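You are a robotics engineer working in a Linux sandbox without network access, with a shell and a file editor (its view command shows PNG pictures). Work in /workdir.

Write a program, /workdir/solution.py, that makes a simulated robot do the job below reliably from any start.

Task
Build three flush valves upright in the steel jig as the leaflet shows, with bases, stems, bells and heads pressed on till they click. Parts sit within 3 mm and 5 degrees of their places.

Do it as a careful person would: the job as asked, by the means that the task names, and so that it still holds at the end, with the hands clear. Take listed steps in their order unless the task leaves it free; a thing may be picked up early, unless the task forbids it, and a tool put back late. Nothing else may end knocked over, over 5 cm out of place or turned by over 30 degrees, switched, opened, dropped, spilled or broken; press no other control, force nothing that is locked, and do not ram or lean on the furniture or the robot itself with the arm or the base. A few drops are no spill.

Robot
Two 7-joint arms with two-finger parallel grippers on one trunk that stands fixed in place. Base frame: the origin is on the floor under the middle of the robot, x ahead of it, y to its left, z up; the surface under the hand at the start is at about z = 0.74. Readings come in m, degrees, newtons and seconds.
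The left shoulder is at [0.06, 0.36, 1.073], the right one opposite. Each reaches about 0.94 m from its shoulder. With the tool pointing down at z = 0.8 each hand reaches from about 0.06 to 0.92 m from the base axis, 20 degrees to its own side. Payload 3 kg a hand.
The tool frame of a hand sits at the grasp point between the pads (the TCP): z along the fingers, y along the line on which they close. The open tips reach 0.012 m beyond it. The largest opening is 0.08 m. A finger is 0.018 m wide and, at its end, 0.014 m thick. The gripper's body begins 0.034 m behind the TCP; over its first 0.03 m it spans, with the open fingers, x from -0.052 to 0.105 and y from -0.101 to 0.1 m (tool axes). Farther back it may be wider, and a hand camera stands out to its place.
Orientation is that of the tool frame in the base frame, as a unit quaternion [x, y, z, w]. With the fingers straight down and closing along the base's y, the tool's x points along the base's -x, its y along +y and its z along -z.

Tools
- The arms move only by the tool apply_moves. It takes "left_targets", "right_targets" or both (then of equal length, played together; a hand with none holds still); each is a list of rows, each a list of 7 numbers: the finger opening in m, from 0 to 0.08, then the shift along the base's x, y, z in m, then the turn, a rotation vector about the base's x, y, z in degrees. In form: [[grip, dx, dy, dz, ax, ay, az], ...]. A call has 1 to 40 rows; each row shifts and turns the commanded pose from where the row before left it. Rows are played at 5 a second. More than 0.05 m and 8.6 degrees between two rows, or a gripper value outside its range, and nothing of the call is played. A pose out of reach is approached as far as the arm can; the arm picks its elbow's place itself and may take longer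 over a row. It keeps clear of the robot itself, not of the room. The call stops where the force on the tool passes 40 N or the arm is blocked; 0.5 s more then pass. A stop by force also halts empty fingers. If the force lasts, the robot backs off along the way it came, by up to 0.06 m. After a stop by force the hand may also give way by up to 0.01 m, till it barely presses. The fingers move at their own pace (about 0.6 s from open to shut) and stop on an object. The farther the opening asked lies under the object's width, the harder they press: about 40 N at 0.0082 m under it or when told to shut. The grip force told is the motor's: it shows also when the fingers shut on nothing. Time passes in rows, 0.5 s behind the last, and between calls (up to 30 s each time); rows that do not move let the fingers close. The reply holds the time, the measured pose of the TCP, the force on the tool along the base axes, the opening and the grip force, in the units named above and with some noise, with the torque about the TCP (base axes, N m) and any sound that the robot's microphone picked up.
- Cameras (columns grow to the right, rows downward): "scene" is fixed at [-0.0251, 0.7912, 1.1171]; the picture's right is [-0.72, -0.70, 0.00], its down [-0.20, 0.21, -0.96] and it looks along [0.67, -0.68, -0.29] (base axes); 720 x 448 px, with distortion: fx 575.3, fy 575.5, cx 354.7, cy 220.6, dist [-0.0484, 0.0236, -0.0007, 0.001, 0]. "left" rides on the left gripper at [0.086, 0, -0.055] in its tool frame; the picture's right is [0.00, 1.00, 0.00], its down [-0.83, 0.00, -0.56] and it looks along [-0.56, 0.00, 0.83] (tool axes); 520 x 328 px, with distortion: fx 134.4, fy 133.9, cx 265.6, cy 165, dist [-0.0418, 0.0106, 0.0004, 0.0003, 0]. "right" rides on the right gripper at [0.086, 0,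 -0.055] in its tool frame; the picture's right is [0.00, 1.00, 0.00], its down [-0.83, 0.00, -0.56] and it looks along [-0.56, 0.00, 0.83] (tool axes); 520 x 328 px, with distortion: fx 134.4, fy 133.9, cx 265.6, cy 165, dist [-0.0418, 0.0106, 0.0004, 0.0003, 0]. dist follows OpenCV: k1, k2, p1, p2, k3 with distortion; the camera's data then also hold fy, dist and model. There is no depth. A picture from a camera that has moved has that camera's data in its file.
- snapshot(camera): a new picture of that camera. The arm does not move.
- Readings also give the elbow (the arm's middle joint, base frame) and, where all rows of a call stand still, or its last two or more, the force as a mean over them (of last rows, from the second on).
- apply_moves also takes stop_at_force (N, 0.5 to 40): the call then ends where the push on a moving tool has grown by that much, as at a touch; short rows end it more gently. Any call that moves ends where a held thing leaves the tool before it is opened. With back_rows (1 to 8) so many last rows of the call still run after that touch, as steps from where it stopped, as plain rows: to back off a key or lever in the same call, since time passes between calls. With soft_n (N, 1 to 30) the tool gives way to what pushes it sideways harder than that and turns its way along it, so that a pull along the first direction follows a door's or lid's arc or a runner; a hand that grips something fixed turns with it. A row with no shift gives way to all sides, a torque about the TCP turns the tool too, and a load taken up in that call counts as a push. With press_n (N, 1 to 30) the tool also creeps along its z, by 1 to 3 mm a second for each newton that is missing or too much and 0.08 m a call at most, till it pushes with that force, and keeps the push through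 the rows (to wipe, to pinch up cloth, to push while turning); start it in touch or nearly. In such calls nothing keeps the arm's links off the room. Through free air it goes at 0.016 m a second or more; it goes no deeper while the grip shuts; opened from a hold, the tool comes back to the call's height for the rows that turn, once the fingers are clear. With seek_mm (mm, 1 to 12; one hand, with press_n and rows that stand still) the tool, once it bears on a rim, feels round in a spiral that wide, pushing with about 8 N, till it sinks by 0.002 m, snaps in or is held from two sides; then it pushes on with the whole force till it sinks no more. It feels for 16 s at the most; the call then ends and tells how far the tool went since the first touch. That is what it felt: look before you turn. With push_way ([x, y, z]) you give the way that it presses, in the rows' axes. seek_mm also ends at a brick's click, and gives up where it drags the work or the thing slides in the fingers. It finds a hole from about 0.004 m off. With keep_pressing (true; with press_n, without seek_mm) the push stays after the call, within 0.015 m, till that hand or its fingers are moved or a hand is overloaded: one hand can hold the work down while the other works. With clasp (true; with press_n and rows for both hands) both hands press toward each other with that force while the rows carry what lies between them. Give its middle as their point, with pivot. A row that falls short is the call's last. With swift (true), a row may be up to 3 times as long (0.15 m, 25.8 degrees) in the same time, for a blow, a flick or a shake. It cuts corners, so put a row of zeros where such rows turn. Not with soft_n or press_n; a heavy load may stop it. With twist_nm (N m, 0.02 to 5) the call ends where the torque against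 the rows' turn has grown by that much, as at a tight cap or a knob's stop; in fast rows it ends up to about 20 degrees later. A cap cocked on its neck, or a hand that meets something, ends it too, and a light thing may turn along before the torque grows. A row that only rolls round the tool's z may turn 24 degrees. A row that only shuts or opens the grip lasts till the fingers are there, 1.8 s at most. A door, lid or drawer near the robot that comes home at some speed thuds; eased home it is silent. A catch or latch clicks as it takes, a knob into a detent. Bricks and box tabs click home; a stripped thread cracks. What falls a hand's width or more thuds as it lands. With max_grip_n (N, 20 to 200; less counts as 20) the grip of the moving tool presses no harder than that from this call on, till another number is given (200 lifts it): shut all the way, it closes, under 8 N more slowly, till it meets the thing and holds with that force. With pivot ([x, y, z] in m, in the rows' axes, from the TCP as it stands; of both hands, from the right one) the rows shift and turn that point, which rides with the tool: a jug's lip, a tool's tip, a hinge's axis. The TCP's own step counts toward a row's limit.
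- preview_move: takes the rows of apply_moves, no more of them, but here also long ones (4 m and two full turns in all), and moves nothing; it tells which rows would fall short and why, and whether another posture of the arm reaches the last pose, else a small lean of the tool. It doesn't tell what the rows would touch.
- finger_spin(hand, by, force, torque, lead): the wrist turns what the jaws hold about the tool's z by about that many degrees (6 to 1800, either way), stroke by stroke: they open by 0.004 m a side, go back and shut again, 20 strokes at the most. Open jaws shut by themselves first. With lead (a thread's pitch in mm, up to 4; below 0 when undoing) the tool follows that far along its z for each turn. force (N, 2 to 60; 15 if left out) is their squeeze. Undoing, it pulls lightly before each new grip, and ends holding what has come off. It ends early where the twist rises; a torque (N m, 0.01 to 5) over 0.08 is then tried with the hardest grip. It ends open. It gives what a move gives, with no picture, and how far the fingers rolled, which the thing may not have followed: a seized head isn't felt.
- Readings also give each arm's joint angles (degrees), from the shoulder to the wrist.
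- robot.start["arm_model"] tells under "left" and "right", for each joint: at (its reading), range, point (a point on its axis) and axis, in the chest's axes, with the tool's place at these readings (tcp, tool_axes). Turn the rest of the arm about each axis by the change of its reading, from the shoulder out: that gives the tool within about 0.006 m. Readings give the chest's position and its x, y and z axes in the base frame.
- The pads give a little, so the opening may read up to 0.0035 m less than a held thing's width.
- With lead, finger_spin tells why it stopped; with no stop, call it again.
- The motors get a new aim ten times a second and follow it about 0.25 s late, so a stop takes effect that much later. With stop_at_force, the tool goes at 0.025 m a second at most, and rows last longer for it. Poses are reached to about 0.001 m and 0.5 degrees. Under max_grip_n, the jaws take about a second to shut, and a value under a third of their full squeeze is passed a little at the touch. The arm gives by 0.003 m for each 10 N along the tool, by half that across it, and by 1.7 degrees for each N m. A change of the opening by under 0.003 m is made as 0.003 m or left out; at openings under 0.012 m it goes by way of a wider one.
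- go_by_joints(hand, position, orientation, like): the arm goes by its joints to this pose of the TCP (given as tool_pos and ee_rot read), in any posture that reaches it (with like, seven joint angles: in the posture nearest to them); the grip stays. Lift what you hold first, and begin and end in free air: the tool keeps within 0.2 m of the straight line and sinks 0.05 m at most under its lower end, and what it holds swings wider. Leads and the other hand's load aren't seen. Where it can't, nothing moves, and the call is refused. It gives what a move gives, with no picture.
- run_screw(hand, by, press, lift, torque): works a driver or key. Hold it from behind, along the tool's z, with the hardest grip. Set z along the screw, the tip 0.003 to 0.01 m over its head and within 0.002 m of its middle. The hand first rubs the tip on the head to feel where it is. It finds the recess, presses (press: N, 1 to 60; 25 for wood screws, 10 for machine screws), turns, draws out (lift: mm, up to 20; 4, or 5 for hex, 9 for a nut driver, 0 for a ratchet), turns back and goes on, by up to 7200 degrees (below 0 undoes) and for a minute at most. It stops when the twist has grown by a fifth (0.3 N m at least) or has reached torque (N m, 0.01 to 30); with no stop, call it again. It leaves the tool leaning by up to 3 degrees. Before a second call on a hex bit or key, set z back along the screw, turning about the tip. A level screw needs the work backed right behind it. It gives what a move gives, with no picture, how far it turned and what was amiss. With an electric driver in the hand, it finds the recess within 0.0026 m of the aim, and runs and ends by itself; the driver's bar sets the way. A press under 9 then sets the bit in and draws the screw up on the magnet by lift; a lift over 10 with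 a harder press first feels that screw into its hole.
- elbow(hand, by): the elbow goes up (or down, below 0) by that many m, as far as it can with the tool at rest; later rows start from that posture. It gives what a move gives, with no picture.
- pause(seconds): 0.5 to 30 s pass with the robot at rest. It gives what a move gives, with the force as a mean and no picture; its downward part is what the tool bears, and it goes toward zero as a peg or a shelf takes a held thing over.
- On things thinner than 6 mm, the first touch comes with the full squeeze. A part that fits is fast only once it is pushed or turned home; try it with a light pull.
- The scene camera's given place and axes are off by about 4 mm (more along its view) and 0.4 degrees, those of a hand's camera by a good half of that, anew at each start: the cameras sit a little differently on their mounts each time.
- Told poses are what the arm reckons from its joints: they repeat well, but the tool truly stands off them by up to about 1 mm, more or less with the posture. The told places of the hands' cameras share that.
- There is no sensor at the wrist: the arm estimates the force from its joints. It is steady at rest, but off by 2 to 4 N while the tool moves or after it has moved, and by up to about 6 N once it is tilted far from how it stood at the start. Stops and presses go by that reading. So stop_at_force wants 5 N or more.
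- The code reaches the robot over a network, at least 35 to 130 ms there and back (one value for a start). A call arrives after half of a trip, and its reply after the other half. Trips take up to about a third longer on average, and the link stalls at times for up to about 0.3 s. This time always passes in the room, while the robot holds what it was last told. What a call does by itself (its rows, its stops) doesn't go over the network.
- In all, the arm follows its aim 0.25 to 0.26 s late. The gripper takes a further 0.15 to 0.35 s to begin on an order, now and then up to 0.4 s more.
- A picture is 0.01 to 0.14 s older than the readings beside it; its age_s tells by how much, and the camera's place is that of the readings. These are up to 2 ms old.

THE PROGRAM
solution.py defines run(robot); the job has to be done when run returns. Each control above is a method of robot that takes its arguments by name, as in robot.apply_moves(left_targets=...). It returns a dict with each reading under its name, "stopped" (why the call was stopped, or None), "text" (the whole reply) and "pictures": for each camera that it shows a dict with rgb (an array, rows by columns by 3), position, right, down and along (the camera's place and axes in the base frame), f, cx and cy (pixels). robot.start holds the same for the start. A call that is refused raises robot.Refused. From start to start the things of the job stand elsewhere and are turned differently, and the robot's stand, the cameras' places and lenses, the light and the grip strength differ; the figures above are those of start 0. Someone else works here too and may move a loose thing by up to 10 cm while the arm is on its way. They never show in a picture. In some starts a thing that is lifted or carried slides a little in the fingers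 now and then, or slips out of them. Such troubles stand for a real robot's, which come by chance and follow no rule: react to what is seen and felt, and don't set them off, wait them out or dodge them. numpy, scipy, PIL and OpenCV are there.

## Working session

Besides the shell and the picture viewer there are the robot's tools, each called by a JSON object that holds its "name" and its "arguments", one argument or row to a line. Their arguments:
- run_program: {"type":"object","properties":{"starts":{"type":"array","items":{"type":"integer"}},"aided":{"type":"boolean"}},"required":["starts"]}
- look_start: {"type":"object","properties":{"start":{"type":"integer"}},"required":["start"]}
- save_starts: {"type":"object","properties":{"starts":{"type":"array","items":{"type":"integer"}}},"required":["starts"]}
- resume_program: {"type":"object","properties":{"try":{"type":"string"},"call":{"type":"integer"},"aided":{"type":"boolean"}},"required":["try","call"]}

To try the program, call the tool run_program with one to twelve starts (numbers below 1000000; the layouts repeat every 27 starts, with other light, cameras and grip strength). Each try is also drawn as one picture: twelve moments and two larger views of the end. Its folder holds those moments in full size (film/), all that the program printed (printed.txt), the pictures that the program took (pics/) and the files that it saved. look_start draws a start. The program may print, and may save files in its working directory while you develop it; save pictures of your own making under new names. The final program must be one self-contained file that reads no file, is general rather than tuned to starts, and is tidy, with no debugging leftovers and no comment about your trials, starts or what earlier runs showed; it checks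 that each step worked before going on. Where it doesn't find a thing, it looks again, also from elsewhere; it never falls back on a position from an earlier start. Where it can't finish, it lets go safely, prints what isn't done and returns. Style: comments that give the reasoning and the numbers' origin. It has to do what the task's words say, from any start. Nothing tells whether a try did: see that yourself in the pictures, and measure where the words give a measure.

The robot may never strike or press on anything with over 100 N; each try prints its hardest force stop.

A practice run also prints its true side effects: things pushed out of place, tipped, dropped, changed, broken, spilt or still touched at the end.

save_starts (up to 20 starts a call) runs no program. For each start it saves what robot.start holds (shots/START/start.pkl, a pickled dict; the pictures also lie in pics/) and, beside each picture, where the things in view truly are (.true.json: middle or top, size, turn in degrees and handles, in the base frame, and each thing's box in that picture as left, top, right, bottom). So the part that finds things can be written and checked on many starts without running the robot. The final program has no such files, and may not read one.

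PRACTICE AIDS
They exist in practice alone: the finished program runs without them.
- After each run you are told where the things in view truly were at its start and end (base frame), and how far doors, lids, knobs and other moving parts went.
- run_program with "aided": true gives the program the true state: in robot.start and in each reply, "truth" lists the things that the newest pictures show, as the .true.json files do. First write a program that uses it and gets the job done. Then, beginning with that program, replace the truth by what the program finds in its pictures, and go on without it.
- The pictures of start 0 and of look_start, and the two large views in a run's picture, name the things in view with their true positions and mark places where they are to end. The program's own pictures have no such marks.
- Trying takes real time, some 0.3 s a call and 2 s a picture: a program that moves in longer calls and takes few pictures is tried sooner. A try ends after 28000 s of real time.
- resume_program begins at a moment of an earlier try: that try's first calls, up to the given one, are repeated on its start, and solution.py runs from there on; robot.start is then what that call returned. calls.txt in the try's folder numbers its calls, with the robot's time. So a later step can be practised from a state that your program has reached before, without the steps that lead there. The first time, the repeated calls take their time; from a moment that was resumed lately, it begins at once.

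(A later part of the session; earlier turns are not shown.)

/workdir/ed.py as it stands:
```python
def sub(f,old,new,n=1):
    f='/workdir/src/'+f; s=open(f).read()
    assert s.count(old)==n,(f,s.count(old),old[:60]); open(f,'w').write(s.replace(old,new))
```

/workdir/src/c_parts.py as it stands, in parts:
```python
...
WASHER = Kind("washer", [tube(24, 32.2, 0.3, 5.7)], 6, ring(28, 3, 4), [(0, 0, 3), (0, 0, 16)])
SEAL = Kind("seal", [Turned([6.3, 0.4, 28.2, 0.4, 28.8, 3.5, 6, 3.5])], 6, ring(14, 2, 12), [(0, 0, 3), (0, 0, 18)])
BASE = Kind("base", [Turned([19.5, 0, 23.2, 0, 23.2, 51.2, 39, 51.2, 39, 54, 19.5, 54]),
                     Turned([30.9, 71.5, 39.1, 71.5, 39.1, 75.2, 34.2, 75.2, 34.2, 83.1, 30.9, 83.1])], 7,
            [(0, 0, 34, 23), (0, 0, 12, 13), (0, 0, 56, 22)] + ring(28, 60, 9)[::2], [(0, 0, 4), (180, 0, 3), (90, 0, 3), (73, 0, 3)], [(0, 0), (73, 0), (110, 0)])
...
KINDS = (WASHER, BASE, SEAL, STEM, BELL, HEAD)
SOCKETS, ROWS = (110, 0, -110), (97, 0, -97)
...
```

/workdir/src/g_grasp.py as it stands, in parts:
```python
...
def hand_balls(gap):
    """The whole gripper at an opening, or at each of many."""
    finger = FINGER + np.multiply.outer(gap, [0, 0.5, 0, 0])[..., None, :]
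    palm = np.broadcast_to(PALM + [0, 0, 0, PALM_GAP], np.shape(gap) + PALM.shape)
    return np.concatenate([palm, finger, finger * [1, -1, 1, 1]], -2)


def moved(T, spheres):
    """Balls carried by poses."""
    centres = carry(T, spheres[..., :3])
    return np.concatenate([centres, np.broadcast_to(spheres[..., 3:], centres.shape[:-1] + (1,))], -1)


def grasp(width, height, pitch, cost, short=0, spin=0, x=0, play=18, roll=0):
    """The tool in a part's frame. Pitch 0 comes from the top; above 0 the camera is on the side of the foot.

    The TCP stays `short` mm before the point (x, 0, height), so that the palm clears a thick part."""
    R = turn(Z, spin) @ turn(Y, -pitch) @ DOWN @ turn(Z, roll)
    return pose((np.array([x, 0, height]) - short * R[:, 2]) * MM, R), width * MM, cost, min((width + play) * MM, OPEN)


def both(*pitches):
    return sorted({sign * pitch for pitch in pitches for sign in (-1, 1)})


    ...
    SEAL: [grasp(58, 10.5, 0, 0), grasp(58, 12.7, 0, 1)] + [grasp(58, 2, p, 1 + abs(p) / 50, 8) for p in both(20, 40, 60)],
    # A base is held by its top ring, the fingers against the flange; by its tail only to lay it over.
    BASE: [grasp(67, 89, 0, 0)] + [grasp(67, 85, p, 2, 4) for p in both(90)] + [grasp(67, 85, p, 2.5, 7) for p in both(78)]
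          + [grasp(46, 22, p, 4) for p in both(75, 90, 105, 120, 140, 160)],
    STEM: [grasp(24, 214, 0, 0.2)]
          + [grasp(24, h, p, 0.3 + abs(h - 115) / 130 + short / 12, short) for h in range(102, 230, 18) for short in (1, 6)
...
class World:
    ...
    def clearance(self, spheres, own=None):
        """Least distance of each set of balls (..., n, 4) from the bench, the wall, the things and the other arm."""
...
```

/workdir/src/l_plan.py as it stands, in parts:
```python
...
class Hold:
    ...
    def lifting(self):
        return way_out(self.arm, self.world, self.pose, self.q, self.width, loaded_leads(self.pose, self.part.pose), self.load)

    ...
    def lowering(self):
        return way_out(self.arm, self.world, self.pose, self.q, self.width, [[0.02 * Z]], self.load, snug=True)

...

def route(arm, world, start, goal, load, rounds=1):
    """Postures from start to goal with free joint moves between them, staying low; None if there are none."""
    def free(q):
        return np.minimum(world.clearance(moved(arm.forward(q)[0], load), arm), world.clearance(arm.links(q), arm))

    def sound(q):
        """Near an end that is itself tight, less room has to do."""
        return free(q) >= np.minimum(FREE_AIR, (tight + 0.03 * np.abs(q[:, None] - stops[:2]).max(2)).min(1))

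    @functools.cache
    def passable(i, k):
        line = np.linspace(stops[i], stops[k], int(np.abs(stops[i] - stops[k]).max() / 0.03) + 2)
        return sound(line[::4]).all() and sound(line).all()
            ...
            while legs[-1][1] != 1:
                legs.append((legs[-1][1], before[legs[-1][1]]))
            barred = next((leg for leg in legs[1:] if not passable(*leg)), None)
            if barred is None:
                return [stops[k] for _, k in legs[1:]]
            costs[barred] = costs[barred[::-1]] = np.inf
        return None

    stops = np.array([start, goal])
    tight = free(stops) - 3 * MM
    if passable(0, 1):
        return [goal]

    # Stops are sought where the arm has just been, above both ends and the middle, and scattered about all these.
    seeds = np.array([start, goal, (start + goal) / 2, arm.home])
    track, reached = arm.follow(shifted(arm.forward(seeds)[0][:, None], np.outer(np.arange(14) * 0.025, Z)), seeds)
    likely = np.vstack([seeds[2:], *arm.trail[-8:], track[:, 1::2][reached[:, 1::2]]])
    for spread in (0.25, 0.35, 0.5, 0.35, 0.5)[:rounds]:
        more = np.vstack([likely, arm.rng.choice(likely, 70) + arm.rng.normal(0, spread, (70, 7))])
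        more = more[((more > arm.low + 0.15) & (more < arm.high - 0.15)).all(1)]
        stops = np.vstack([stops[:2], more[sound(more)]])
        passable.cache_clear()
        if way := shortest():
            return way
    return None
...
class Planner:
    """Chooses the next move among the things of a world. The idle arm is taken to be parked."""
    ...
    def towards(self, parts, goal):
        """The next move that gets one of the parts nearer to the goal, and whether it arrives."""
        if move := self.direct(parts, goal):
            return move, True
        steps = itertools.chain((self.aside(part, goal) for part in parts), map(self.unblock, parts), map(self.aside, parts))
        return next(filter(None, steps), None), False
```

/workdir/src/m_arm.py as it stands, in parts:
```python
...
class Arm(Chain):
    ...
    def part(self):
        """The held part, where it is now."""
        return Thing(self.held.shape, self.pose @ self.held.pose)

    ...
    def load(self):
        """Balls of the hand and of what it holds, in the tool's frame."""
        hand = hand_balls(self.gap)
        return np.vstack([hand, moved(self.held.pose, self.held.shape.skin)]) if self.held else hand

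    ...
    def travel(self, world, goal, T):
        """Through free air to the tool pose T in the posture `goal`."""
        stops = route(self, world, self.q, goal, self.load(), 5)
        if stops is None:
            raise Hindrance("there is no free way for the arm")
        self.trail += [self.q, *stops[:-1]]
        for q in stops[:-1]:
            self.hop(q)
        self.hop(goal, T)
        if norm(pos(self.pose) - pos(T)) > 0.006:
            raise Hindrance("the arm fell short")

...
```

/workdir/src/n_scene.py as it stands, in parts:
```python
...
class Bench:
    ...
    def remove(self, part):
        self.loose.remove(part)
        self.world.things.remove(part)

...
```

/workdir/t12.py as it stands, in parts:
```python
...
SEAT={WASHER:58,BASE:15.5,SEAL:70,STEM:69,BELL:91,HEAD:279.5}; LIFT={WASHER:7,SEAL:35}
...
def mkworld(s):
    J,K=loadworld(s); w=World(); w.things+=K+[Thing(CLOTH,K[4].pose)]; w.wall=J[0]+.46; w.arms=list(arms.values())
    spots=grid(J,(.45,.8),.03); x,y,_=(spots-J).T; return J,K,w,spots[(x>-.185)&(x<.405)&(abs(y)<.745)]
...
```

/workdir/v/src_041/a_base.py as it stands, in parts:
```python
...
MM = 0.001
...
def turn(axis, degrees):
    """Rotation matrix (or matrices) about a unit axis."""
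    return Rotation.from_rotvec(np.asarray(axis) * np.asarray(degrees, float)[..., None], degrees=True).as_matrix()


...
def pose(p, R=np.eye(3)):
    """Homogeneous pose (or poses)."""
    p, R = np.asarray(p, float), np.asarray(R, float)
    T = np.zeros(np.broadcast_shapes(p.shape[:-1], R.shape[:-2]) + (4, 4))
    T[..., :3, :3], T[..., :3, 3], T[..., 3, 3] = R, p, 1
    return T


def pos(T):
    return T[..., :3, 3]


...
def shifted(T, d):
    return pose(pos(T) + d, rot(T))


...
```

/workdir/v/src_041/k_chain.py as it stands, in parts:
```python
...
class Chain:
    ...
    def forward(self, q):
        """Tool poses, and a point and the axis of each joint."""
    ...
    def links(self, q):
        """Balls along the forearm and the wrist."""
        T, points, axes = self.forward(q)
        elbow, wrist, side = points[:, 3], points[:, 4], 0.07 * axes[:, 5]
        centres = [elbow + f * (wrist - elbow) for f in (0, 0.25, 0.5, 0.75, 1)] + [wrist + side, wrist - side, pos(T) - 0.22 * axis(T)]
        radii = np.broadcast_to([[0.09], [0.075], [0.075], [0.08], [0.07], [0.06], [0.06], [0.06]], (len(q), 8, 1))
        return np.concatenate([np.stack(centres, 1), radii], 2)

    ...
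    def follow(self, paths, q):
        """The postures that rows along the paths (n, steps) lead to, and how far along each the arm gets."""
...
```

```bash
cd /workdir; cat src/k_chain.py; cat devtail.py; cat t47.py; cat t12.py; cat ev.sh
```

```text
# ---------------------------------------------------------------- kinematics

class Chain:
    """Kinematics of one arm, for many postures at once."""

    def __init__(self, model, chest):
        self.zero = np.radians(model["at"])
        self.low, self.high = np.radians(model["range"]).T
        self.low[3] = np.radians(27)                # here the arm is stretched; the elbow must not pass over
        self.points = np.array(model["point"]) + chest
        self.axes = unit(np.array(model["axis"]))
        self.tool = pose(np.array(model["tcp"]) + chest, Rotation.from_matrix(np.array(model["tool_axes"]).T).as_matrix())
        self.skew = np.cross(np.eye(3), self.axes[:, None])

        # A stock of ordinary postures over the bench, to start solutions from.
        q = np.random.default_rng(0).uniform(*np.radians([[-100, -70, -100, 32, -145, -15, 0], [100, 85, 100, 160, 145, 160, 0]]), (150000, 7))
        T, points, _ = self.forward(q)
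        keep = (pos(T)[:, 0] > 0.2) & (np.abs(pos(T)[:, 2] - 1) < 0.32) & (axis(T)[:, 2] < 0.3) & (points[:, 3:5, 2].min(1) > 0.84)
        self.stock, self.stock_poses, self.index = q[keep], T[keep], cKDTree(self.features(T[keep]))

    @staticmethod
    def features(T):
        return np.hstack([pos(T) - 0.2 * axis(T), 0.2 * axis(T)])

    def forward(self, q):
        """Tool poses, and a point and the axis of each joint."""
        R, t = np.tile(np.eye(3), (len(q), 1, 1)), np.zeros((len(q), 3))
        points, axes = [], []
        for p, a, K, d in zip(self.points, self.axes, self.skew, (q - self.zero).T):
            points.append(R @ p + t)
            axes.append(R @ a)
            R = R @ (np.eye(3) + np.sin(d)[:, None, None] * K + (1 - np.cos(d))[:, None, None] * (K @ K))
            t = points[-1] - R @ p
        return pose(t, R) @ self.tool, np.stack(points, 1), np.stack(axes, 1)

    def links(self, q):
        """Balls along the forearm and the wrist."""
        T, points, axes = self.forward(q)
        elbow, wrist, side = points[:, 3], points[:, 4], 0.07 * axes[:, 5]
        centres = [elbow + f * (wrist - elbow) for f in (0, 0.25, 0.5, 0.75, 1)] + [wrist + side, wrist - side, pos(T) - 0.22 * axis(T)]
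        radii = np.broadcast_to([[0.09], [0.075], [0.075], [0.08], [0.07], [0.06], [0.06], [0.06]], (len(q), 8, 1))
        return np.concatenate([np.stack(centres, 1), radii], 2)

    def strain(self, q):
        """Cost of postures: joints near their limits, and a twisted arm."""
        margins = np.degrees(np.minimum(q - self.low, self.high - q))
        return 3 * np.exp(-margins / [12, 12, 12, 7, 12, 12, 12]).sum(-1) + 0.12 * np.abs(q[..., [0, 2, 4]]).sum(-1)

    def solve(self, T, q, rounds=5, centre=0.0):
        """Damped least squares from the postures q. `centre` spends the spare joint on keeping off the limits."""
        q, room = np.array(q), np.radians([9, 9, 9, 4, 9, 9, 9])
        for i in range(rounds + 1):
            now, points, axes = self.forward(q)
            error = np.hstack([pos(T) - pos(now), 0.3 * rotvec(rot(T) @ np.swapaxes(rot(now), 1, 2))])
            if i == rounds:
                return q, norm(error) < 0.001
            J = np.concatenate([np.cross(axes, pos(now)[:, None] - points), 0.3 * axes], 2)
            free = np.where((q <= self.low + room) | (q >= self.high - room), 0.1, 1.0)
            pull = centre * (i < rounds - 4) * (np.exp(3 * (self.low - q)) - np.exp(3 * (q - self.high)))
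            A = np.swapaxes(J, 1, 2) @ (J * free[..., None]) + 1e-4 * np.eye(6)
            miss = error - np.einsum("nji,nj->ni", J, pull)
            step = free * np.einsum("nji,ni->nj", J, np.linalg.solve(A, miss[..., None])[..., 0]) + pull
            step *= np.minimum(1, 0.5 / np.maximum(np.abs(step).max(1), 1e-9))[:, None]
            q = np.clip(q + step, self.low + room, self.high - room)

    def postures(self, T, tries=4):
        """A few postures for each pose, and which of them reach it."""
        k = self.index.query(self.features(T), tries)[1].ravel()
        T, q, near = np.repeat(T, tries, 0), self.stock[k], self.stock_poses[k]
        roll = np.arctan2(dot(axis(T, 0), axis(near, 1)), dot(axis(T, 0), axis(near, 0))) * np.sign(self.axes[6] @ axis(self.tool))
        middle = (self.low[6] + self.high[6]) / 2
        q[:, 6] = (roll - middle + np.pi) % (2 * np.pi) + middle - np.pi
        q, reached = self.solve(T, q, 10, 0.3)
        return q.reshape(-1, tries, 7), reached.reshape(-1, tries)

    def follow(self, paths, q):
        """The postures that rows along the paths (n, steps) lead to, and how far along each the arm gets."""
        track, reached = [], []
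        for T in np.swapaxes(paths, 0, 1):
            q, ok = self.solve(T, q, 3)
            track.append(q)
            reached.append(ok)
        return np.stack(track, 1), np.logical_and.accumulate(np.stack(reached, 1), 1)
import time, pickle
np.set_printoptions(precision=1,suppress=True,linewidth=220)
DEV=SimpleNamespace(t0=time.time(),n=0,truth=[],clock=0,log=open('log.txt','w'),calls=0,reply={},tries='',bench=None)
_run=run
_bi=Bench.__init__
def _binit(self,robot): _bi(self,robot); DEV.bench=self
Bench.__init__=_binit
def run(robot):
    def wrap(name):
        f=getattr(robot,name)
        def g(**k):
            DEV.calls+=1
            try: r=f(**k)
            except robot.Refused as e: DEV.calls-=1; note('REFUSED',name,str(e)[:100],np.array(k.get('position',0))*1e3,np.array(k.get('like',0))); raise
            t=r.get('truth')
            if t: DEV.truth=t['things'] if isinstance(t,dict) else t
            if name!='snapshot': DEV.reply=r; DEV.clock=r.get('clock',0)
            h=[x for x in r['text'].split('\n') if 'heard' in x]
            if h: note('HEARD',name[:5],h[0][6:])
            if r['stopped'] and 'changed by as much' not in r['stopped']: note('STOPPED',name,r['stopped'][:200])
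            return r
        setattr(robot,name,g)
    for n in('snapshot','apply_moves','go_by_joints','pause'): wrap(n)
    DEV.robot=robot
    try: _run(robot)
    except Exception:
        import traceback; print(traceback.format_exc()[-700:]); note('CRASH',traceback.format_exc())
    note('end','real %d s'%(time.time()-DEV.t0))
def terr(t):
    c=[x for x in DEV.truth if t.shape.name in x['name']]
    if not c: return ''
    x=min(c,key=lambda x:norm(t.middle-x['centre'])); return 'err%s/%d'%((t.middle-x['centre'])*1e3,x['tilt']) if norm(t.middle-x['centre'])<.1 else ''
def draw(view,things,k=1.5):
    im=cv2.resize(view.rgb[:,:,::-1],None,fx=k,fy=k,interpolation=cv2.INTER_CUBIC)
    for t in things:
        for v,p,tg in visible_edges(t,[view],things+[a.hand for a in DEV.bench.arms if a.held]):
            P=carry(t.pose,p);o,s,*_=view.measure(P,tg@rot(t.pose).T,2*MM)
            for u,oo,ss in zip(view.project(P)[1],o,s):
                cv2.circle(im,tuple(np.round(((u+.5)*k-.5)*16).astype(int)),12,(0,255,0) if abs(oo)<1 and ss>1.2 else (0,0,255),-1,cv2.LINE_AA,4)
    return im
def state(views=(),things=(),**more):
    b=DEV.bench; T=lambda t:(t.shape.name,t.pose)
    return dict(world=[T(t) for t in b.world.things],loose=[T(t) for t in b.loose],things=[T(t) for t in things],truth=DEV.truth,call=DEV.calls,
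      arms={a.side:dict(q=a.q,pose=a.pose,gap=a.gap,held=a.held and T(a.held),error=a.mount.error,expected=a.mount.expected,doubt=a.mount.doubt,bench=np.median(a.mount.bench)) for a in b.arms},
      views=[dict(told=v.told,focal=v.focal,centre=v.centre,dist=v.dist,png=cv2.imencode('.png',v.rgb)[1],open=np.packbits(v.open),error=v.mount.error,bench=np.median(v.mount.bench)) for v in views],**more)
def save(tag,views,things,show=-1,**more):
    DEV.n+=1; cv2.imwrite('d%03d_%s.jpg'%(DEV.n,tag),draw(views[show],things)); pickle.dump(state(views,things,**more),open('s%03d.pkl'%DEV.n,'wb')); return '#%d'%DEV.n
def delta(A,B,R=np.eye(3)): return np.r_[(pos(A)-pos(B))@R*1e3,np.degrees(rotvec(rot(A)@rot(B).T))@R]
def gd(h):
    T=inv(h.grip); return '%s h%d p%d%s'%(h.arm.side,T[2,3]*1e3,-np.sign(T[2,0]+1e-9)*angle(-Z,axis(T)),'E'*int(abs(T[2,1])>.5))
def sup(t): return 'sup %.2f/%d'%(t.support,t.seen)
def unspun(t,ref): return pose(pos(t.pose),frame(axis(t.pose),axis(ref,0))) if t.shape.round else t.pose
def note(tag,*a):
    if tag=='survey':
        b=a[0]; out=[(t.shape.name,round(float(t.support),2)) for t in b.loose if t.support<.5],len(b.loose),'jig',pos(b.jig.pose)[:2]*1e3,*[(x.mount.error-x.mount.expected)*[1e3,1e3,1e3,57,57,57] for x in b.arms]
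    elif tag=='plan':
        p,arr=a; pickle.dump(state(),open('plan%04d.pkl'%DEV.calls,'wb'))
        out=('none',) if p is None else ('-----',p.part.shape.name,gd(p.pick),'cost %.1f'%p.cost,'' if arr else 'ASIDE to %s'%(p.place.part.middle[:2]*1e3),p.part.middle*1e3,'call %d real %d s'%(DEV.calls,time.time()-DEV.t0))
    elif tag=='seen':
        job,part,views,planned,latest,count=a
        out=save(tag,views,[part],prior=planned),part.shape.name,'sup %.2f %.2f/%d'%(part.support,latest,count),delta(unspun(part,planned),planned),terr(part),DEV.tries
    elif tag=='grip':
        arm,part,T=a; out='gap %.1f'%(arm.gap*1e3),arm.squeeze,delta(arm.pose,T),arm.force
    elif tag=='tries':
        best,t=a
        alt=[x for x in t if apart(x.shape,x.pose,best.pose)>.002 and (x is t[0] or x.support>best.support-.04)]
        DEV.tries='L '*(best is not t[0])+' '.join('%s%.2f@%d'%('*'*(x is t[0]),x.support,apart(x.shape,x.pose,best.pose)*1e3) for x in alt[:3]); return
    elif tag=='held':
        arm,part,views=a; out=save(tag,views,[part],prior=arm.part.pose),part.shape.name,sup(part),delta(inv(arm.pose)@unspun(part,arm.part.pose),arm.held.pose),terr(part),DEV.tries,'W'*(len(views)-1)
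    elif tag=='sight':
        arm,seen,part,views,shift=a; out=sup(seen),shift[:2]*1e3,terr(seen),'| held',delta(inv(arm.pose)@part.pose,arm.held.pose),terr(part),*[(v.mount.error-v.mount.expected)[:3]*1e3 for v in views[1:]]
    elif tag in('above','touch','press'):
        arm,seat=a; P=arm.pose@arm.held.pose; out=arm.held.shape.name,(pos(P)-pos(seat))*1e3,'F',arm.force,'STOP' if DEV.reply['stopped'] else ''
    elif tag=='placed':
        arm,part,views,seat=a; out=save(tag,views,[part],prior=seat),part.shape.name,sup(part),delta(unspun(part,seat),seat),terr(part)
    elif tag=='inspect':
        part,views,off=a; out=save(tag,views,[part]),part.shape.name,sup(part),off*1e3,'tilt %.1f'%angle(axis(part.pose),Z),terr(part)
    elif tag=='head':
        part,views,seat=a; out=save(tag,views,[part]),sup(part),delta(part.pose,seat),terr(part),DEV.tries
    elif tag=='post':
        arm,h=a; out=('parked',) if arm.parked else ('dist %d'%(norm(pos(arm.pose@CAMERA)-pos(h.part.pose))*1e3),'along %.2f'%dot(unit(pos(arm.pose@CAMERA)-pos(h.part.pose)),axis(h.pose,1)))
    elif tag=='furniture':
        t,probe=a; out=t.shape.name,sup(probe),delta(probe.pose,t.pose)[[0,1,5]]
    elif tag=='check':
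        part,probe,views=a
        if probe.support>.5 and apart(part.shape,part.pose,probe.pose)<.003: return
        out=part.shape.name,sup(probe),'moved %.1f'%(apart(part.shape,part.pose,probe.pose)*1e3),terr(probe)
    elif tag=='found':
        part,=a; out=part.shape.name,sup(part),part.middle*1e3,'tilt %d'%angle(axis(part.pose),Z),terr(part)
    elif tag=='review':
        found,views,point=a
        if not DEV.bench.lacking(): return
        best=max(found,key=lambda t:t.support,default=None); v=(best and nearest(views,best.middle,1)) or views
        out=save(tag,views,[best] if best else [],views.index(v[0]),point=point),point[:2]*1e3,'need %.2f'%(.72*views[0].mount.clarity),' '.join('%s%.2f'%(t.shape.name[:2],t.support) for t in found)
    elif tag=='trouble':
        job,t=a; pickle.dump(state(),open('trouble%04d.pkl'%DEV.calls,'wb')); out='TROUBLE',t,'call',DEV.calls,pos(job.arm.pose)*1e3
    else: out=a
    print('%d'%DEV.clock,tag,*out,file=DEV.log,flush=True)

_travel=Arm.travel
def _travel2(arm,world,goal,T):
    h=arm.held
    if h and not hasattr(h,'tested'):
        h.tested=1
        if not hasattr(DEV,'rng'): DEV.rng=np.random.default_rng(int(arm.first_view.rgb.sum())); DEV.drops={}
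        name=h.shape.name
        if DEV.rng.random()<INJECT.get(name,0) and DEV.drops.get(name,0)<INJECT.get('max',2):
            DEV.drops[name]=DEV.drops.get(name,0)+1
            stops=[arm.q]+(route(arm,world,arm.q,goal,arm.load(),5) or [goal]); f=min(1,DEV.rng.uniform(.45,1.1))*(len(stops)-1)
            for q in stops[1:int(f)+1]: arm.hop(q)
            if f%1: arm.hop(stops[int(f)]+(stops[int(f)+1]-stops[int(f)])*(f%1))
            note('INJECT',name,'f %.2f'%(f/(len(stops)-1)),arm.part.middle*1e3)
            DEV.robot.apply_moves(**{arm.side+'_targets':[[min(.08,arm.gap+.01),0,0,0,0,0,0]]*3}); arm.rows(np.zeros((4,6)))
            note('INJECT held on')
    return _travel(arm,world,goal,T)
Arm.travel=_travel2
from lab import *
r,st,f,name=int(sys.argv[1]),int(sys.argv[2]),sys.argv[3],sys.argv[4]; kind=SHAPES[name]
s=loadstate(r,st,f); b=loadbench(s,st); P=b.planner(); J=pos(b.jig.pose)
def desc(h):
    T=GRASPS[kind].pose[h.number]; return '%.1f(h%d,%d%s)'%(h.to_take,T[2,3]*1e3,-np.sign(T[2,0]+1e-9)*angle(-Z,axis(T)),'E'*int(abs(T[2,1])>.5))
for part in [t for t in b.loose if t.shape is kind]:
  print((part.middle-J)*1e3,axis(part.pose))
  for arm in b.arms:
    H=holds(arm,P.world.without(part),kind,part.pose); picks=P.picks(arm,P.world,part)
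    print(' ',arm.side,len(H),len(picks),*[desc(g[0]) for g in by_grasp(picks).values()])
  t=time.time(); m=P.aside(part); print('  aside',m and (desc(m.pick),angle(axis(m.place.part.pose),Z)),'%d s'%(time.time()-t))
from lab import *
st=pickle.load(open('shots/0/start.pkl','rb'))
class A(Chain):
    def bounds(s): return np.array([0,5.,0]),.1
arms={}
for h in ('left','right'):
    t=time.time(); arms[h]=A(st['arm_model'][h],np.array(st['chest position'])); arms[h].side=h; arms[h].trail=[]; arms[h].rng=np.random.default_rng(0); arms[h].home=np.radians([0,-20,0,120,0,50,0])
SEAT={WASHER:58,BASE:15.5,SEAL:70,STEM:69,BELL:91,HEAD:279.5}; LIFT={WASHER:7,SEAL:35}
def desc(p):
    T=GRASPS[p.part.shape].pose[p.pick.number]; return '%s%.1f(h%d,%d%s)'%(p.pick.arm.side[0],p.cost,T[2,3]*1e3,-np.sign(T[2,0]+1e-9)*angle(-Z,axis(T)),'E'*int(abs(T[2,1])>.5))
def mkworld(s):
    J,K=loadworld(s); w=World(); w.things+=K+[Thing(CLOTH,K[4].pose)]; w.wall=J[0]+.46; w.arms=list(arms.values())
    spots=grid(J,(.45,.8),.03); x,y,_=(spots-J).T; return J,K,w,spots[(x>-.185)&(x<.405)&(abs(y)<.745)]
if __name__=='__main__':
  kinds=[k for k in KINDS if k.name in sys.argv] or KINDS
  for s in [int(a) for a in sys.argv[1:] if a.isdigit()]:
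    J,K,w,spots=mkworld(s); print('==',s,end=' ')
    loose=[k for k in K if isinstance(k.shape,Kind)]
    for kind in KINDS:
        t0=time.time()
        if kind in kinds: print('|',kind.name,end=' ')
        for y in (SOCKETS[::-1] if kind in (WASHER,BASE,SEAL) else SOCKETS):
            seat=K[0].pose@pose(np.array([0,y,SEAT[kind]])*MM,turn(Z,-90)); goal=shifted(seat,LIFT.get(kind,0)*MM*Z); parts=[k for k in loose if k.shape is kind]; part=parts[0]
            for _ in range(6*(kind in kinds)):
                m,arr=Planner(w,loose,spots).towards(parts,goal)
                if not m: print('NONE',end=' '); break
                if arr: print(desc(m),end=' '); part=m.part; break
                print('[%s %s ->%s]'%(m.part.shape.name,desc(m),str(np.round((m.place.part.middle-J)[:2],2))+'y%d'%np.degrees(np.arctan2(*axis(m.place.part.pose)[1::-1]))),end=' '); m.part.pose=m.place.part.pose
            loose.remove(part); part.pose=seat
        if kind in kinds: print('%ds'%(time.time()-t0),end=' ',flush=True)
    print()
#!/bin/bash
# ev.sh RUN START FROM TO : main events
grep -E " (INJECT|found|plan|TROUBLE|inspect|placed|STOPPED|HEARD) " runs/$(printf %03d $1)_start$2/log.txt | grep -vE "snap$|left the tool|slipped" | awk -v a=${3:-0} -v b=${4:-99999} '$1>=a && $1<=b' | sed 's/ real [0-9]* s//;s/plan ----- /P /;s/trouble TROUBLE/T/;s/  */ /g' | cut -c1-${5:-120}
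```

```bash
cd /workdir; ls runs/045_start133 | grep -E "plan|trouble"; ./ev.sh 45 133 440 640 | cut -c1-220 | head -70
```

```text
plan0076.pkl
plan0113.pkl
plan0149.pkl
plan0194.pkl
plan0229.pkl
plan0274.pkl
plan0306.pkl
plan0343.pkl
plan0378.pkl
plan0425.pkl
plan0653.pkl
plan0697.pkl
plan0734.pkl
plan0771.pkl
plan0816.pkl
plan0975.pkl
plan1018.pkl
plan1269.pkl
plan1314.pkl
plan1348.pkl
plan1379.pkl
plan1414.pkl
plan1455.pkl
trouble0171.pkl
trouble0253.pkl
trouble0321.pkl
trouble0674.pkl
trouble0835.pkl
trouble1045.pkl
trouble1291.pkl
trouble1434.pkl
459 P base left h88 p0 cost 0.3 [726. 225. 791.3] call 306
480 T the base did not come between the fingers call 321 [728.8 209.6 840.6]
512 found base sup 0.65/744 [725.1 232.4 787.7] tilt 0 err[0.1 0.4 0.7]/0
512 P base left h88 p0 cost 0.4 [725.1 232.4 787.7] call 343
565 plan none
```

```bash
cd /workdir; export OMP_NUM_THREADS=1 OPENBLAS_NUM_THREADS=1; ./ev.sh 45 133 300 1200 | head -30; python t47.py 45 133 plan0378.pkl base
```

```text
337 inspect #22 washer sup 0.57/112 [-0.3 1.9 1.8] tilt 0.0 err[0. 2.3 1.6]/0
337 P base left h89 p0 cost 0.6 [725.1 330.7 788. ] call 229
365 INJECT base f 0.60 [728.2 239.3 990.9]
400 found base sup 0.63/729 [726. 225. 791.3] tilt 16 err[-0. 1. -0.7]/16
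400 found base sup 0.62/614 [778.5 -3.9 772.7] tilt 71 err[ 0.5 0.1 -2.3]/72
400 P base left h89 p0 cost 0.8 [725.2 427.4 788.2] call 274
459 P base left h88 p0 cost 0.3 [726. 225. 791.3] call 306
480 T the base did not come between the fingers call 321 [728.8 209.6 840.6]
512 found base sup 0.65/744 [725.1 232.4 787.7] tilt 0 err[0.1 0.4 0.7]/0
512 P base left h88 p0 cost 0.4 [725.1 232.4 787.7] call 343
565 plan none
652 found base sup 0.57/741 [778.9 -4.1 772.4] tilt 70 err[ 0.9 -0.1 -2.6]/72
652 plan none
1113 found base sup 0.57/738 [778.8 -3.9 772.6] tilt 70 err[ 0.8 0.1 -2.4]/72
1113 P seal left h10 p0 cost 0.6 [618.8 234. 759.3] call 653
1139 INJECT seal f 0.54 [632.7 132.8 922.4]
1140 HEARD apply thud
1175 found seal sup 0.87/224 [629.9 138.5 804.5] tilt 0 err[-0.1 0.5 -1.5]/0
1175 P seal left h10 p0 cost 0.5 [619. 331. 759.4] call 697
[138.6682 -15.1148  32.6643] [-0.1287  0.9383  0.3209]
  left 0 0
  right 0 0
  aside None 0 s
```

```bash
cd /workdir; export OMP_NUM_THREADS=1 OPENBLAS_NUM_THREADS=1; cp -r src v/src_045; python - <<'E'
from ed import sub
sub('g_grasp.py','''    # A base is held by its top ring, the fingers against the flange; by its tail only to lay it over.
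''','''    # A base is held by its top ring, the fingers against the flange; by its tail or its cage's edge only to lay it elsewhere.
''')
sub('g_grasp.py','''for p in both(75, 90, 105, 120, 140, 160)],
''','''for p in both(75, 90, 105, 120, 140, 160)] + [grasp(32, 67, 90, 5, 37, roll=roll) for roll in (-90, 90)],
''')
sub('l_plan.py','''def route(arm, world, start, goal, load, rounds=1):
    """Postures from start to goal with free joint moves between them, staying low; None if there are none."""
    def free(q):
        return np.minimum(world.clearance(moved(arm.forward(q)[0], load), arm), world.clearance(arm.links(q), arm))
''','''def route(arm, world, start, goal, load, rounds=1, leeway=1.0):
    """Postures from start to goal with free joint moves between them, staying low; None if there are none.

    The tool goes no more than `leeway` above both ends, or nearer than both to the bench's front edge."""
    def free(q):
        T = arm.forward(q)[0]
        room = np.minimum(world.clearance(moved(T, load), arm), world.clearance(arm.links(q), arm))
        return np.where((pos(T)[:, 2] < ends[:, 2].max() + leeway) & (pos(T)[:, 0] > ends[:, 0].min() - leeway), room, -1)
''')
sub('l_plan.py','''    stops = np.array([start, goal])
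    tight''','''    stops = np.array([start, goal])
    ends = pos(arm.forward(stops)[0])
    tight''')
sub('l_plan.py','''    # Stops are sought where the arm has just been, above both ends and the middle, and scattered about all these.
    seeds = np.array([start, goal, (start + goal) / 2, arm.home])
    track, reached = arm.follow(shifted(arm.forward(seeds)[0][:, None], np.outer(np.arange(14) * 0.025, Z)), seeds)
''','''    # Stops are sought where the arm has just been, above both ends, between the joints' way and the straight line, and about all these.
    seeds = np.vstack([start, goal, arm.home, np.linspace(start, goal, 5)[[2, 1, 2, 3]]])
    T = arm.forward(seeds)[0]
    pulls = np.vstack([[0.33 * Z] * 4, np.linspace(*ends, 5)[1:4] - pos(T[4:]) + 0.02 * Z])
    track, reached = arm.follow(shifted(T[:, None], np.linspace(0 * pulls, pulls, 14, axis=1)), seeds)
''')
sub('l_plan.py','''np.vstack([seeds[2:], *arm.trail''','''np.vstack([seeds[2:4], *arm.trail''')
sub('m_arm.py','''        """Through free air to the tool pose T in the posture `goal`."""
        stops = route(self, world, self.q, goal, self.load(), 5)
        if stops is None:
''','''        """Through free air to the tool pose T in the posture `goal`. A load is kept low and over the bench, in case it slips."""
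        ways = (route(self, world, self.q, goal, self.load(), *limits) for limits in [(2, 0.04), (1, 0.1)] * bool(self.held) + [(5, 1)])
        if (stops := next(filter(None, ways), None)) is None:
''')
E
python build.py dev; python names.py; python t47.py 45 133 plan0378.pkl base; cat lab.py | head -60
cat > t49.py <<'E'
from t12 import *
def stats(arm,q0,stops):
    Q=np.vstack([np.linspace(a,b,20) for a,b in zip([q0]+stops,stops)]); p=pos(arm.forward(Q)[0]); e=p[[0,-1]]
    return '%d:%d/%d'%(len(stops),(p[:,2].max()-e[:,2].max())*1e3,(e[:,0].min()-p[:,0].min())*1e3)
for s in [int(a) for a in sys.argv[1:]]:
    J,K,w,spots=mkworld(s); print('==',s,end=' ')
    loose=[k for k in K if isinstance(k.shape,Kind)]
    for kind in KINDS:
        print('|',kind.name,end=' ')
        for y in (SOCKETS[::-1] if kind in (WASHER,BASE,SEAL) else SOCKETS):
            seat=K[0].pose@pose(np.array([0,y,SEAT[kind]])*MM,turn(Z,-90)); goal=shifted(seat,LIFT.get(kind,0)*MM*Z); parts=[k for k in loose if k.shape is kind]; part=parts[0]
            for _ in range(6):
                m,arr=Planner(w,loose,spots).towards(parts,goal)
                if not m: print('NONE',end=' '); break
                a=(m.pick.arm,m.pick.world,m.pick.lifting.q,m.place.lowering.q,np.vstack([hand_balls(m.pick.width),m.pick.load]))
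                r0=route(*a,5); t=time.time(); r1=route(*a,2,.04) or route(*a,1,.1); t=time.time()-t
                s0=r0 and stats(a[0],a[2],r0); s1=r1 and stats(a[0],a[2],r1)
                print(s0 if s0==s1 else '%s->%s(%.1fs)'%(s0,s1,t),end=' ')
                if arr: part=m.part; break
                m.part.pose=m.place.part.pose
            loose.remove(part); part.pose=seat
    print(flush=True)
E
timeout 500 python t49.py 25 17 0 8
```

```text
2272 lines
undefined set()
unused {'face'}
[138.6682 -15.1148  32.6643] [-0.1287  0.9383  0.3209]
  left 2 2 2.8(h67,-89E)
  right 4 4 2.8(h67,-89E) 2.8(h67,-89E)
  aside ('2.8(h67,-89E)', np.float64(73.00000000000001)) 4 s
import glob,time,pickle,sys
for f in sorted(glob.glob('/workdir/src/*.py')): exec(compile(open(f).read(),f,'exec'))
import data
np.set_printoptions(precision=4,suppress=True,linewidth=200)
def loadviews(s):
    d=data.load(s); M={'left':Mount(2.5,.3),'right':Mount(2.5,.3),'scene':Mount(5,.45)}
    V=[View(c,M[c['hand']],.08) for c in d['views']]
    for v,c in zip(V,d['views']): v.hand=c['hand']
    sc=View(d['start']['pictures']['scene'],M['scene']); sc.hand='scene'
    return d,M,V,sc
def draw(view,things,k=2,crop=None,others=None):
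    im=cv2.resize(view.rgb[:,:,::-1],None,fx=k,fy=k,interpolation=cv2.INTER_CUBIC)
    for t in things:
        for v,p,tg in visible_edges(t,[view],things if others is None else others):
            P=carry(t.pose,p);o,s,*_=view.measure(P,tg@rot(t.pose).T,2*MM)
            for u,oo,ss in zip(view.project(P)[1],o,s):
                c=(0,255,0) if abs(oo)<.7 and ss>1.2 else (0,0,255)
                cv2.circle(im,tuple(np.round(((u+.5)*k-.5)*16).astype(int)),int(8*k/2),c,-1,cv2.LINE_AA,4)
    if crop is not None:
        u=(view.project(crop[0][None])[1][0]*k).astype(int);w=crop[1]
        im=cv2.copyMakeBorder(im,w,w,w,w,cv2.BORDER_CONSTANT);u=np.clip(u,0,[im.shape[1]-2*w,im.shape[0]-2*w]);im=im[u[1]:u[1]+2*w,u[0]:u[0]+2*w]
    return im
def sheet(ims,cols,out='/workdir/v/a.png'):
    ims=list(ims)
    while len(ims)%cols: ims.append(ims[0]*0)
    cv2.imwrite(out,np.vstack([np.hstack(ims[i:i+cols]) for i in range(0,len(ims),cols)]))
def alltruth(d):
    out=[]
    for t in [d['start']['truth']]+[c['truth'] for c in d['views']]:
        t=t['things'] if isinstance(t,dict) else t
        for x in t:
            if not any(x['name']==y['name'] and norm(np.subtract(x['centre'],y['centre']))<.008 for y in out): out.append(x)
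    return out
def furnish(d,M,V):
    for h in('left','right'):
        st=d['start']; v0=View(st['pictures'][h],M[h],.08); T=pose(st[h+'_tool_pos'],Rotation.from_quat(st[h+'_ee_rot']).as_matrix())
        M[h].doubt=Mount(1.5,.2).doubt; M[h].align([v for v in V if v.hand==h],carry(inv(v0.told)@T,PADS))
    jig=find_furniture(JIG,d['J'],.02,[0],[V[3],V[14],V[25],V[26]])
    fit([jig],V[14:21]+V[25:],doubt=STANDING,mounts=[M['left'],M['right']],reaches=(6,4,3,2,2));J=pos(jig.pose)
    R,L=V[:16],V[21:27];K=[jig]
    for sh,at,vs in((LEFT_MAT,(-.016,.32,0),L[:4]),(RIGHT_MAT,(-.018,-.32,0),[V[i] for i in(1,4,11,12)]),(LEAFLET,(.165,0,0),[V[i] for i in(3,7,10,13,23,25)]),(TRAY,(.222,-.66,0),[V[i] for i in(5,6,8,9,10,11)])):
        K.append(find_furniture(sh,J+at,.04,[-4,0,4],vs,K))
    return J,K,R,L
SHAPES={k.name:k for k in (*KINDS,JIG,LEFT_MAT,RIGHT_MAT,LEAFLET,TRAY)}
def loadworld(s,M=None):
    w=pickle.load(open(f'/workdir/v/w{s}.pkl','rb'))
    if M:
        for k in M: M[k].error=w['err'][k]
    return w['J'],[Thing(SHAPES[n],T) for n,T in w['things']]
def topmap(K,extra=(),k=330,label=''):
    im=np.full((int(.86*k),int(.92*k),3),40,np.uint8); J=pos(K[0].pose)
    px=lambda p:np.c_[(J[1]+.2-p[:,1])*k,(J[0]+.52-p[:,0])*k].astype(np.int32)
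    for t in sorted(K,key=lambda t:(isinstance(t.shape,Kind),t.middle[2])):
        col={'stem':(0,200,255),'bell':(255,255,255),'head':(255,100,255)}.get(t.shape.name,(110,110,110))
        if t.shape is STEM and t.pose[2,2]>.3: col=(0,0,255)
        if t.shape is BELL and t.pose[2,2]>.8: col=(255,200,100)
        pts=np.concatenate([e[0][None] for p in t.shape.pieces for e in p.edges(.003)]+[np.linspace([0,0,0],[0,0,t.shape.high[2]],60)])
        for u in px(carry(t.pose,pts)): cv2.circle(im,tuple(u),0,col)
    a=np.radians(np.arange(-90,90)); 
    for r in (.8,.89): cv2.polylines(im,[px(np.c_[.06+r*np.cos(a),-.36+r*np.sin(a)])],False,(0,120,0))
== 25 | washer 2:53/0->2:39/0(0.1s) 2:0/0 2:62/0->3:11/0(0.2s) | base 2:241/0->5:23/0(0.2s) 2:81/0->3:30/0(0.1s) 2:0/0 | seal 2:43/0->2:22/0(0.1s) 2:52/0->3:20/0(0.1s) 2:1/0 | stem 2:0/0 2:39/0->3:27/0(0.2s) 2:56/0->2:1/0(0.1s) | bell 2:5/105->2:19/0(0.2s) 2:0/0 2:23/0 | head 2:1/66->3:0/0(0.2s) 2:98/0->4:25/0(0.5s) 2:0/0 
== 17 | washer 2:0/0 2:7/0 2:27/0->3:3/0(0.1s) | base 1:0/0 2:0/0 2:0/0 | seal 2:14/0 2:0/0 2:33/0 | stem 2:128/0->3:25/0(0.1s) 2:0/0 2:81/0 2:119/0->3:25/0(0.1s) | bell 3:3/0->4:36/0(0.3s) 2:2/25->2:0/34(0.1s) 2:36/0->2:0/0(0.1s) | head 3:0/34->3:39/17(0.3s) 2:12/0 2:0/45->2:4/0(0.2s) 
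== 0 | washer 2:54/0->2:35/0(0.1s) 2:2/0 2:2/0 | base 2:30/0 2:1/0 2:0/0 | seal 2:24/0 2:2/0 2:115/0->4:25/1(0.2s) | stem 2:20/0 2:49/0->4:25/0(0.3s) 2:12/0->2:31/0(0.1s) | bell 2:97/0->2:29/0(0.1s) 2:0/64->2:5/0(0.1s) 2:26/0 | head 2:13/0->2:0/0(0.1s) 2:0/89->2:0/10(0.1s) 2:0/0 
== 8 | washer 2:53/0->3:25/0(0.2s) 2:49/0->3:10/0(0.2s) 2:10/0 | base 2:30/0 2:97/0->3:30/0(0.1s) 2:0/0 | seal 2:13/17->3:39/0(0.1s) 2:33/0 2:1/0 | stem 2:18/0 3:85/0->3:14/0(0.2s) 2:37/0 | bell 4:64/0->4:23/0(0.2s) 2:21/53->2:0/0(0.1s) 2:17/37->3:27/0(0.5s) | head 2:32/0 2:0/0 2:13/0->2:0/0(0.1s) 
```

```bash
cd /workdir; grep -nw face src/*.py | head; for d in runs/04[1-5]_start*; do echo $d $(grep -E " inspect " $d/log.txt | awk '{print $4, $NF}' | sed 's/ .*\//:/' | tr '\n' ' '); done; grep -hE " (found) (washer|seal)" runs/0[34]*_start*/log.txt | sed 's/  */ /g' | cut -c1-110
```

```text
src/e_fit.py:20:    for view, p, face in zip(views, points, faces):
src/e_fit.py:21:        face &= view.project(carry(thing.pose, p))[3]
runs/041_start122 washer:0 washer:0 washer:0 seal:0 seal:0 seal:0
runs/041_start123 washer:0 washer:0 washer:0 seal:0 seal:0 seal:0
runs/041_start124 washer:0 washer:10
runs/041_start125 washer:3 washer:0 washer:0 washer:0 seal:0 seal:0 seal:0
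runs/041_start126 washer:0 washer:0 washer:0 seal:0 seal:0 seal:0
runs/041_start145 washer:0 washer:0 washer:0 seal:0 seal:0 seal:0
runs/042_start127 washer:0
runs/042_start128 washer:0 washer:0 washer:62 washer:63 washer:63 washer:64 washer:64 washer:65 washer:65 seal 0.0 seal 0.0
runs/042_start129 washer:0 seal:0
runs/042_start130 washer:0 washer:0 washer:0 seal:0 seal:0
runs/043_start128
runs/044_start128
runs/045_start133 washer:0 washer:0 washer:0 seal:0 seal:0
runs/045_start134 washer:0 washer:2 washer:0 washer:2 seal:0 seal:0 seal:0
runs/045_start151 washer:0 washer:0 washer:0 seal:0 seal:0 seal:0
runs/045_start152 washer:0 washer:0 washer:178 seal:0 seal:0
184 found washer sup 0.61/239 [716.7 241.7 750.6] tilt 6 err[-0.3 0.7 -2.4]/173
240 found washer sup 0.85/328 [771.4 171.7 748.1] tilt 12 err[-0.6 0.7 -0.9]/168
347 found seal sup 0.81/204 [672.9 369.2 759.2] tilt 0 err[-1.1 1.2 -0.8]/0
669 found washer sup 0.52/41 [894. 46.6 761. ] tilt 0 
729 found washer sup 0.84/340 [771.4 171.7 748.1] tilt 13 err[-0.6 0.7 -0.9]/168
785 found washer sup 0.85/342 [771.4 172.5 748.1] tilt 13 err[-0.6 0.5 -0.9]/168
892 found seal sup 0.78/117 [668.6 477.6 757.9] tilt 5 err[-0.4 0.6 -2.1]/0
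947 found washer sup 0.84/329 [771.5 171.9 748.1] tilt 12 err[-0.5 0.9 -0.9]/168
978 found washer sup 0.63/227 [715.8 241.6 750.9] tilt 7 err[-1.2 0.6 -2.1]/173
1007 found washer sup 0.87/346 [771.5 171.8 748.3] tilt 13 err[-0.5 0.8 -0.7]/168
1244 found washer sup 0.66/56 [694.3 -53.5 754.1] tilt 0 err[ 4.3 -3.5 -46.9]/0
1306 found seal sup 0.80/218 [663.4 274.4 759.6] tilt 0 err[-0.6 1.4 -0.4]/0
1338 found washer sup 0.86/306 [771.9 172. 748.1] tilt 12 err[-0.1 0. -0.9]/168
1517 found washer sup 0.68/280 [715.8 241. 750.6] tilt 0 err[-1.2 -0. -2.4]/173
1698 found washer sup 0.71/298 [714.8 241.4 751.2] tilt 0 err[-0.2 0.4 -1.8]/173
2074 found washer sup 0.71/315 [714.6 241. 750.8] tilt 0 err[-0.4 -0. -2.2]/173
2074 found seal sup 0.40/175 [658. 473.5 783.9] tilt 57 err[-11. -4.5 23.9]/0
2136 found washer sup 0.79/304 [705.4 109.6 780.5] tilt 60 err[-0.6 0.6 -0.5]/60
2189 found washer sup 0.73/304 [704.2 109.8 780.6] tilt 60 err[-0.8 0.8 -0.4]/61
2246 found washer sup 0.75/311 [703.2 109.7 780.2] tilt 59 err[-0.8 0.7 -0.8]/60
2326 found washer sup 0.76/282 [702.1 110.2 779.9] tilt 60 err[-0.9 0.2 -1.1]/60
2468 found seal sup 0.80/110 [668.4 477.9 758.2] tilt 0 err[-0.6 -0.1 -1.8]/0
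2696 found seal sup 0.80/110 [668.4 477.9 758.2] tilt 0 err[-0.6 -0.1 -1.8]/0
2696 found washer sup 0.79/238 [701.5 110.4 780.2] tilt 60 err[-0.5 0.4 -0.8]/60
3080 found washer sup 0.76/216 [700.2 109.9 780. ] tilt 61 err[-0.8 -0.1 -1. ]/60
3080 found seal sup 0.35/222 [660.5 501.6 782.7] tilt 88 err[-8.5 23.6 22.7]/0
3231 found seal sup 0.81/112 [668.5 478.1 758.3] tilt 0 err[-0.5 0.1 -1.7]/0
3360 found washer sup 0.60/34 [793.4 489.2 739.1] tilt 5 
3443 found seal sup 0.81/112 [668.5 478.1 758.3] tilt 0 err[-0.5 0.1 -1.7]/0
3762 found seal sup 0.42/187 [ 887.6 -457.3 822.6] tilt 98 
3798 found washer sup 0.70/56 [563.3 287.7 748.3] tilt 10 
4273 found washer sup 0.78/220 [699.3 110.2 779.7] tilt 61 err[-0.7 0.2 -1.3]/60
4273 found seal sup 0.39/76 [ 947.3 -502.3 762.4] tilt 63 
242 found washer sup 0.78/320 [609. -74.4 781.1] tilt 62 err[0. 0.6 0.1]/62
358 found washer sup 0.75/316 [609.2 -75.5 780. ] tilt 62 err[ 1.2 -0.5 -2. ]/63
428 found washer sup 0.75/315 [608.7 -75.4 779.8] tilt 62 err[ 0.7 -0.4 -2.2]/63
565 found washer sup 0.87/339 [608.5 -74.6 780.1] tilt 64 err[ 0.5 -0.6 -1.9]/64
691 found washer sup 0.86/333 [607.5 -74.7 780.1] tilt 64 err[ 0.5 -0.7 -1.9]/64
1068 found washer sup 0.85/345 [606.4 -74.7 780.5] tilt 65 err[ 0.4 -0.7 -1.5]/65
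1171 found washer sup 0.73/308 [606.6 -74.6 780.7] tilt 114 err[ 0.6 -0.6 -1.3]/65
1567 found washer sup 0.52/26 [ 595.3 -142.9 754.8] tilt 0 err[ 5.3 -2.9 -46.2]/0
1634 found washer sup 0.72/311 [606.7 -73.9 780.8] tilt 114 err[ 0.7 -0.9 -1.2]/65
1695 found washer sup 0.85/339 [646.5 -92.1 752.9] tilt 23 err[ 40.5 -19.1 -29.1]/65
1819 found washer sup 0.84/262 [644.3 -89.4 753.8] tilt 0 err[ 38.3 -16.4 -28.2]/65
2511 found seal sup 0.79/221 [601.5 50.6 752.3] tilt 27 err[ 32.5 -32.4 -7.7]/0
2571 found seal sup 0.79/232 [ 595.8 -231.4 839.3] tilt 0 
199 found washer sup 0.66/314 [498.6 180.9 754.7] tilt 9 err[-1.4 -1.1 -4.3]/18
257 found washer sup 0.72/337 [499.7 181.9 757.5] tilt 18 err[-0.3 -0.1 -1.5]/18
568 found washer sup 0.65/143 [ 642.1 -806.3 768.3] tilt 85 
679 found washer sup 0.77/294 [497.6 182.5 753.2] tilt 10 err[-0.4 0.5 -0.8]/10
737 found seal sup 0.87/234 [570.5 330.5 759.2] tilt 0 err[ 0.5 0.5 -0.8]/0
737 found washer sup 0.77/307 [496.7 181.9 753.8] tilt 11 err[-0.3 -0.1 -0.2]/10
789 found seal sup 0.86/235 [572.3 231.6 759. ] tilt 0 err[ 0.3 0.6 -1. ]/0
789 found seal sup 0.86/224 [573.6 134. 759.1] tilt 0 err[-0.4 0. -0.9]/0
822 found washer sup 0.78/294 [500. 180.4 752.8] tilt 9 err[ 0. 0.4 -1.2]/10
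878 found seal sup 0.88/237 [578.3 230.5 759.2] tilt 0 err[ 0.3 0.5 -0.8]/0
878 found seal sup 0.87/231 [579.8 133.1 759.3] tilt 0 err[-0.2 0.1 -0.7]/0
878 found seal sup 0.86/234 [577.6 327.8 759.5] tilt 0 err[-0.4 0.8 -0.5]/0
878 found washer sup 0.76/295 [506.5 178.2 753.3] tilt 11 err[-0.5 0.2 -0.7]/10
941 found seal sup 0.88/237 [585.8 228.4 759.4] tilt 0 err[-0.2 0.4 -0.6]/0
941 found seal sup 0.87/229 [588.6 131.2 759.5] tilt 0 err[ 0.6 0.2 -0.5]/0
941 found seal sup 0.87/236 [584. 325.6 759.5] tilt 0 err[-0. 0.6 -0.5]/0
941 found washer sup 0.79/292 [514.6 175.3 753.2] tilt 11 err[-0.4 0.3 -0.8]/10
1035 found washer sup 0.64/143 [ 641.8 -842.2 768.6] tilt 85 
1071 found washer sup 0.77/286 [514.4 175.5 753.1] tilt 11 err[-0.6 0.5 -0.9]/10
1126 found washer sup 0.77/272 [515.2 178.3 752.7] tilt 10 err[ 0.2 0.3 -1.3]/10
1235 found washer sup 0.79/276 [514.7 178.9 752.8] tilt 10 err[-0.3 0.9 -1.2]/10
1610 found washer sup 0.61/149 [ 641. -782.2 769.5] tilt 82 
1703 found washer sup 0.68/135 [ 642.2 -832.8 767.6] tilt 86 
1703 found washer sup 0.64/141 [ 642.3 -726. 768. ] tilt 86 
2062 found washer sup 0.58/167 [ 642.2 -755.9 770.7] tilt 84 
2062 found washer sup 0.57/66 [690.1 134. 749. ] tilt 0 err[ 17.1 -59. -29. ]/88
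2092 found washer sup 0.68/42 [ 692.9 -518.5 741.4] tilt 0 
2406 found washer sup 0.65/143 [ 641.9 -853.6 768.1] tilt 85 
275 found washer sup 0.74/327 [532.1 274.3 756.6] tilt 18 err[ 0.1 0.3 -2.4]/18
338 found washer sup 0.78/277 [587.5 213.7 750.7] tilt 8 err[ 0.5 -0.3 -2.3]/8
393 found washer sup 0.78/277 [587.8 214.7 750.7] tilt 7 err[ 0.8 -0.3 -2.3]/8
448 found washer sup 0.78/276 [587.9 214.7 750.8] tilt 7 err[ 0.9 -0.3 -2.2]/8
820 found seal sup 0.67/110 [668.5 3.2 770.2] tilt 41 err[-0.5 1.2 -0.8]/141
930 found seal sup 0.55/174 [639.6 -49.1 836.8] tilt 0 err[ 1.6 3.9 24.8]/0
995 found seal sup 0.69/127 [669. 2.7 771.5] tilt 41 err[0. 0.7 0.5]/142
1048 found seal sup 0.60/215 [640.1 60.5 836. ] tilt 0 err[-0.9 0.5 24. ]/0
1155 found seal sup 0.77/205 [668.9 2. 769.5] tilt 40 err[-0.1 0. -1.5]/142
291 found washer sup 0.78/295 [528.5 338.7 756.4] tilt 20 err[ 0.5 0.7 -2.6]/19
1175 found seal sup 0.87/224 [629.9 138.5 804.5] tilt 0 err[-0.1 0.5 -1.5]/0
190 found washer sup 0.72/335 [691.8 -87. 802.3] tilt 0 err[-0.2 -1. -0.7]/0
776 found washer sup 0.73/354 [668.6 209. 756.9] tilt 28 err[-0.4 -1. -1.1]/28
1106 found seal sup 0.79/234 [700.4 55.8 838.1] tilt 10 err[-0.6 -0.2 1.1]/10
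200 found washer sup 0.76/278 [419.6 182. 758.7] tilt 0 err[ 1.6 -0. -1.3]/3
679 found seal sup 0.92/232 [522.1 278.7 758.4] tilt 0 err[ 0.1 -0.3 -1.6]/0
284 found washer sup 0.87/300 [633.9 -41.6 742.7] tilt 0 err[ 0.9 -0.6 -0.3]/180grep: runs/043_start128/log.txt: No such file or directory
grep: runs/044_start128/log.txt: No such file or directory
```

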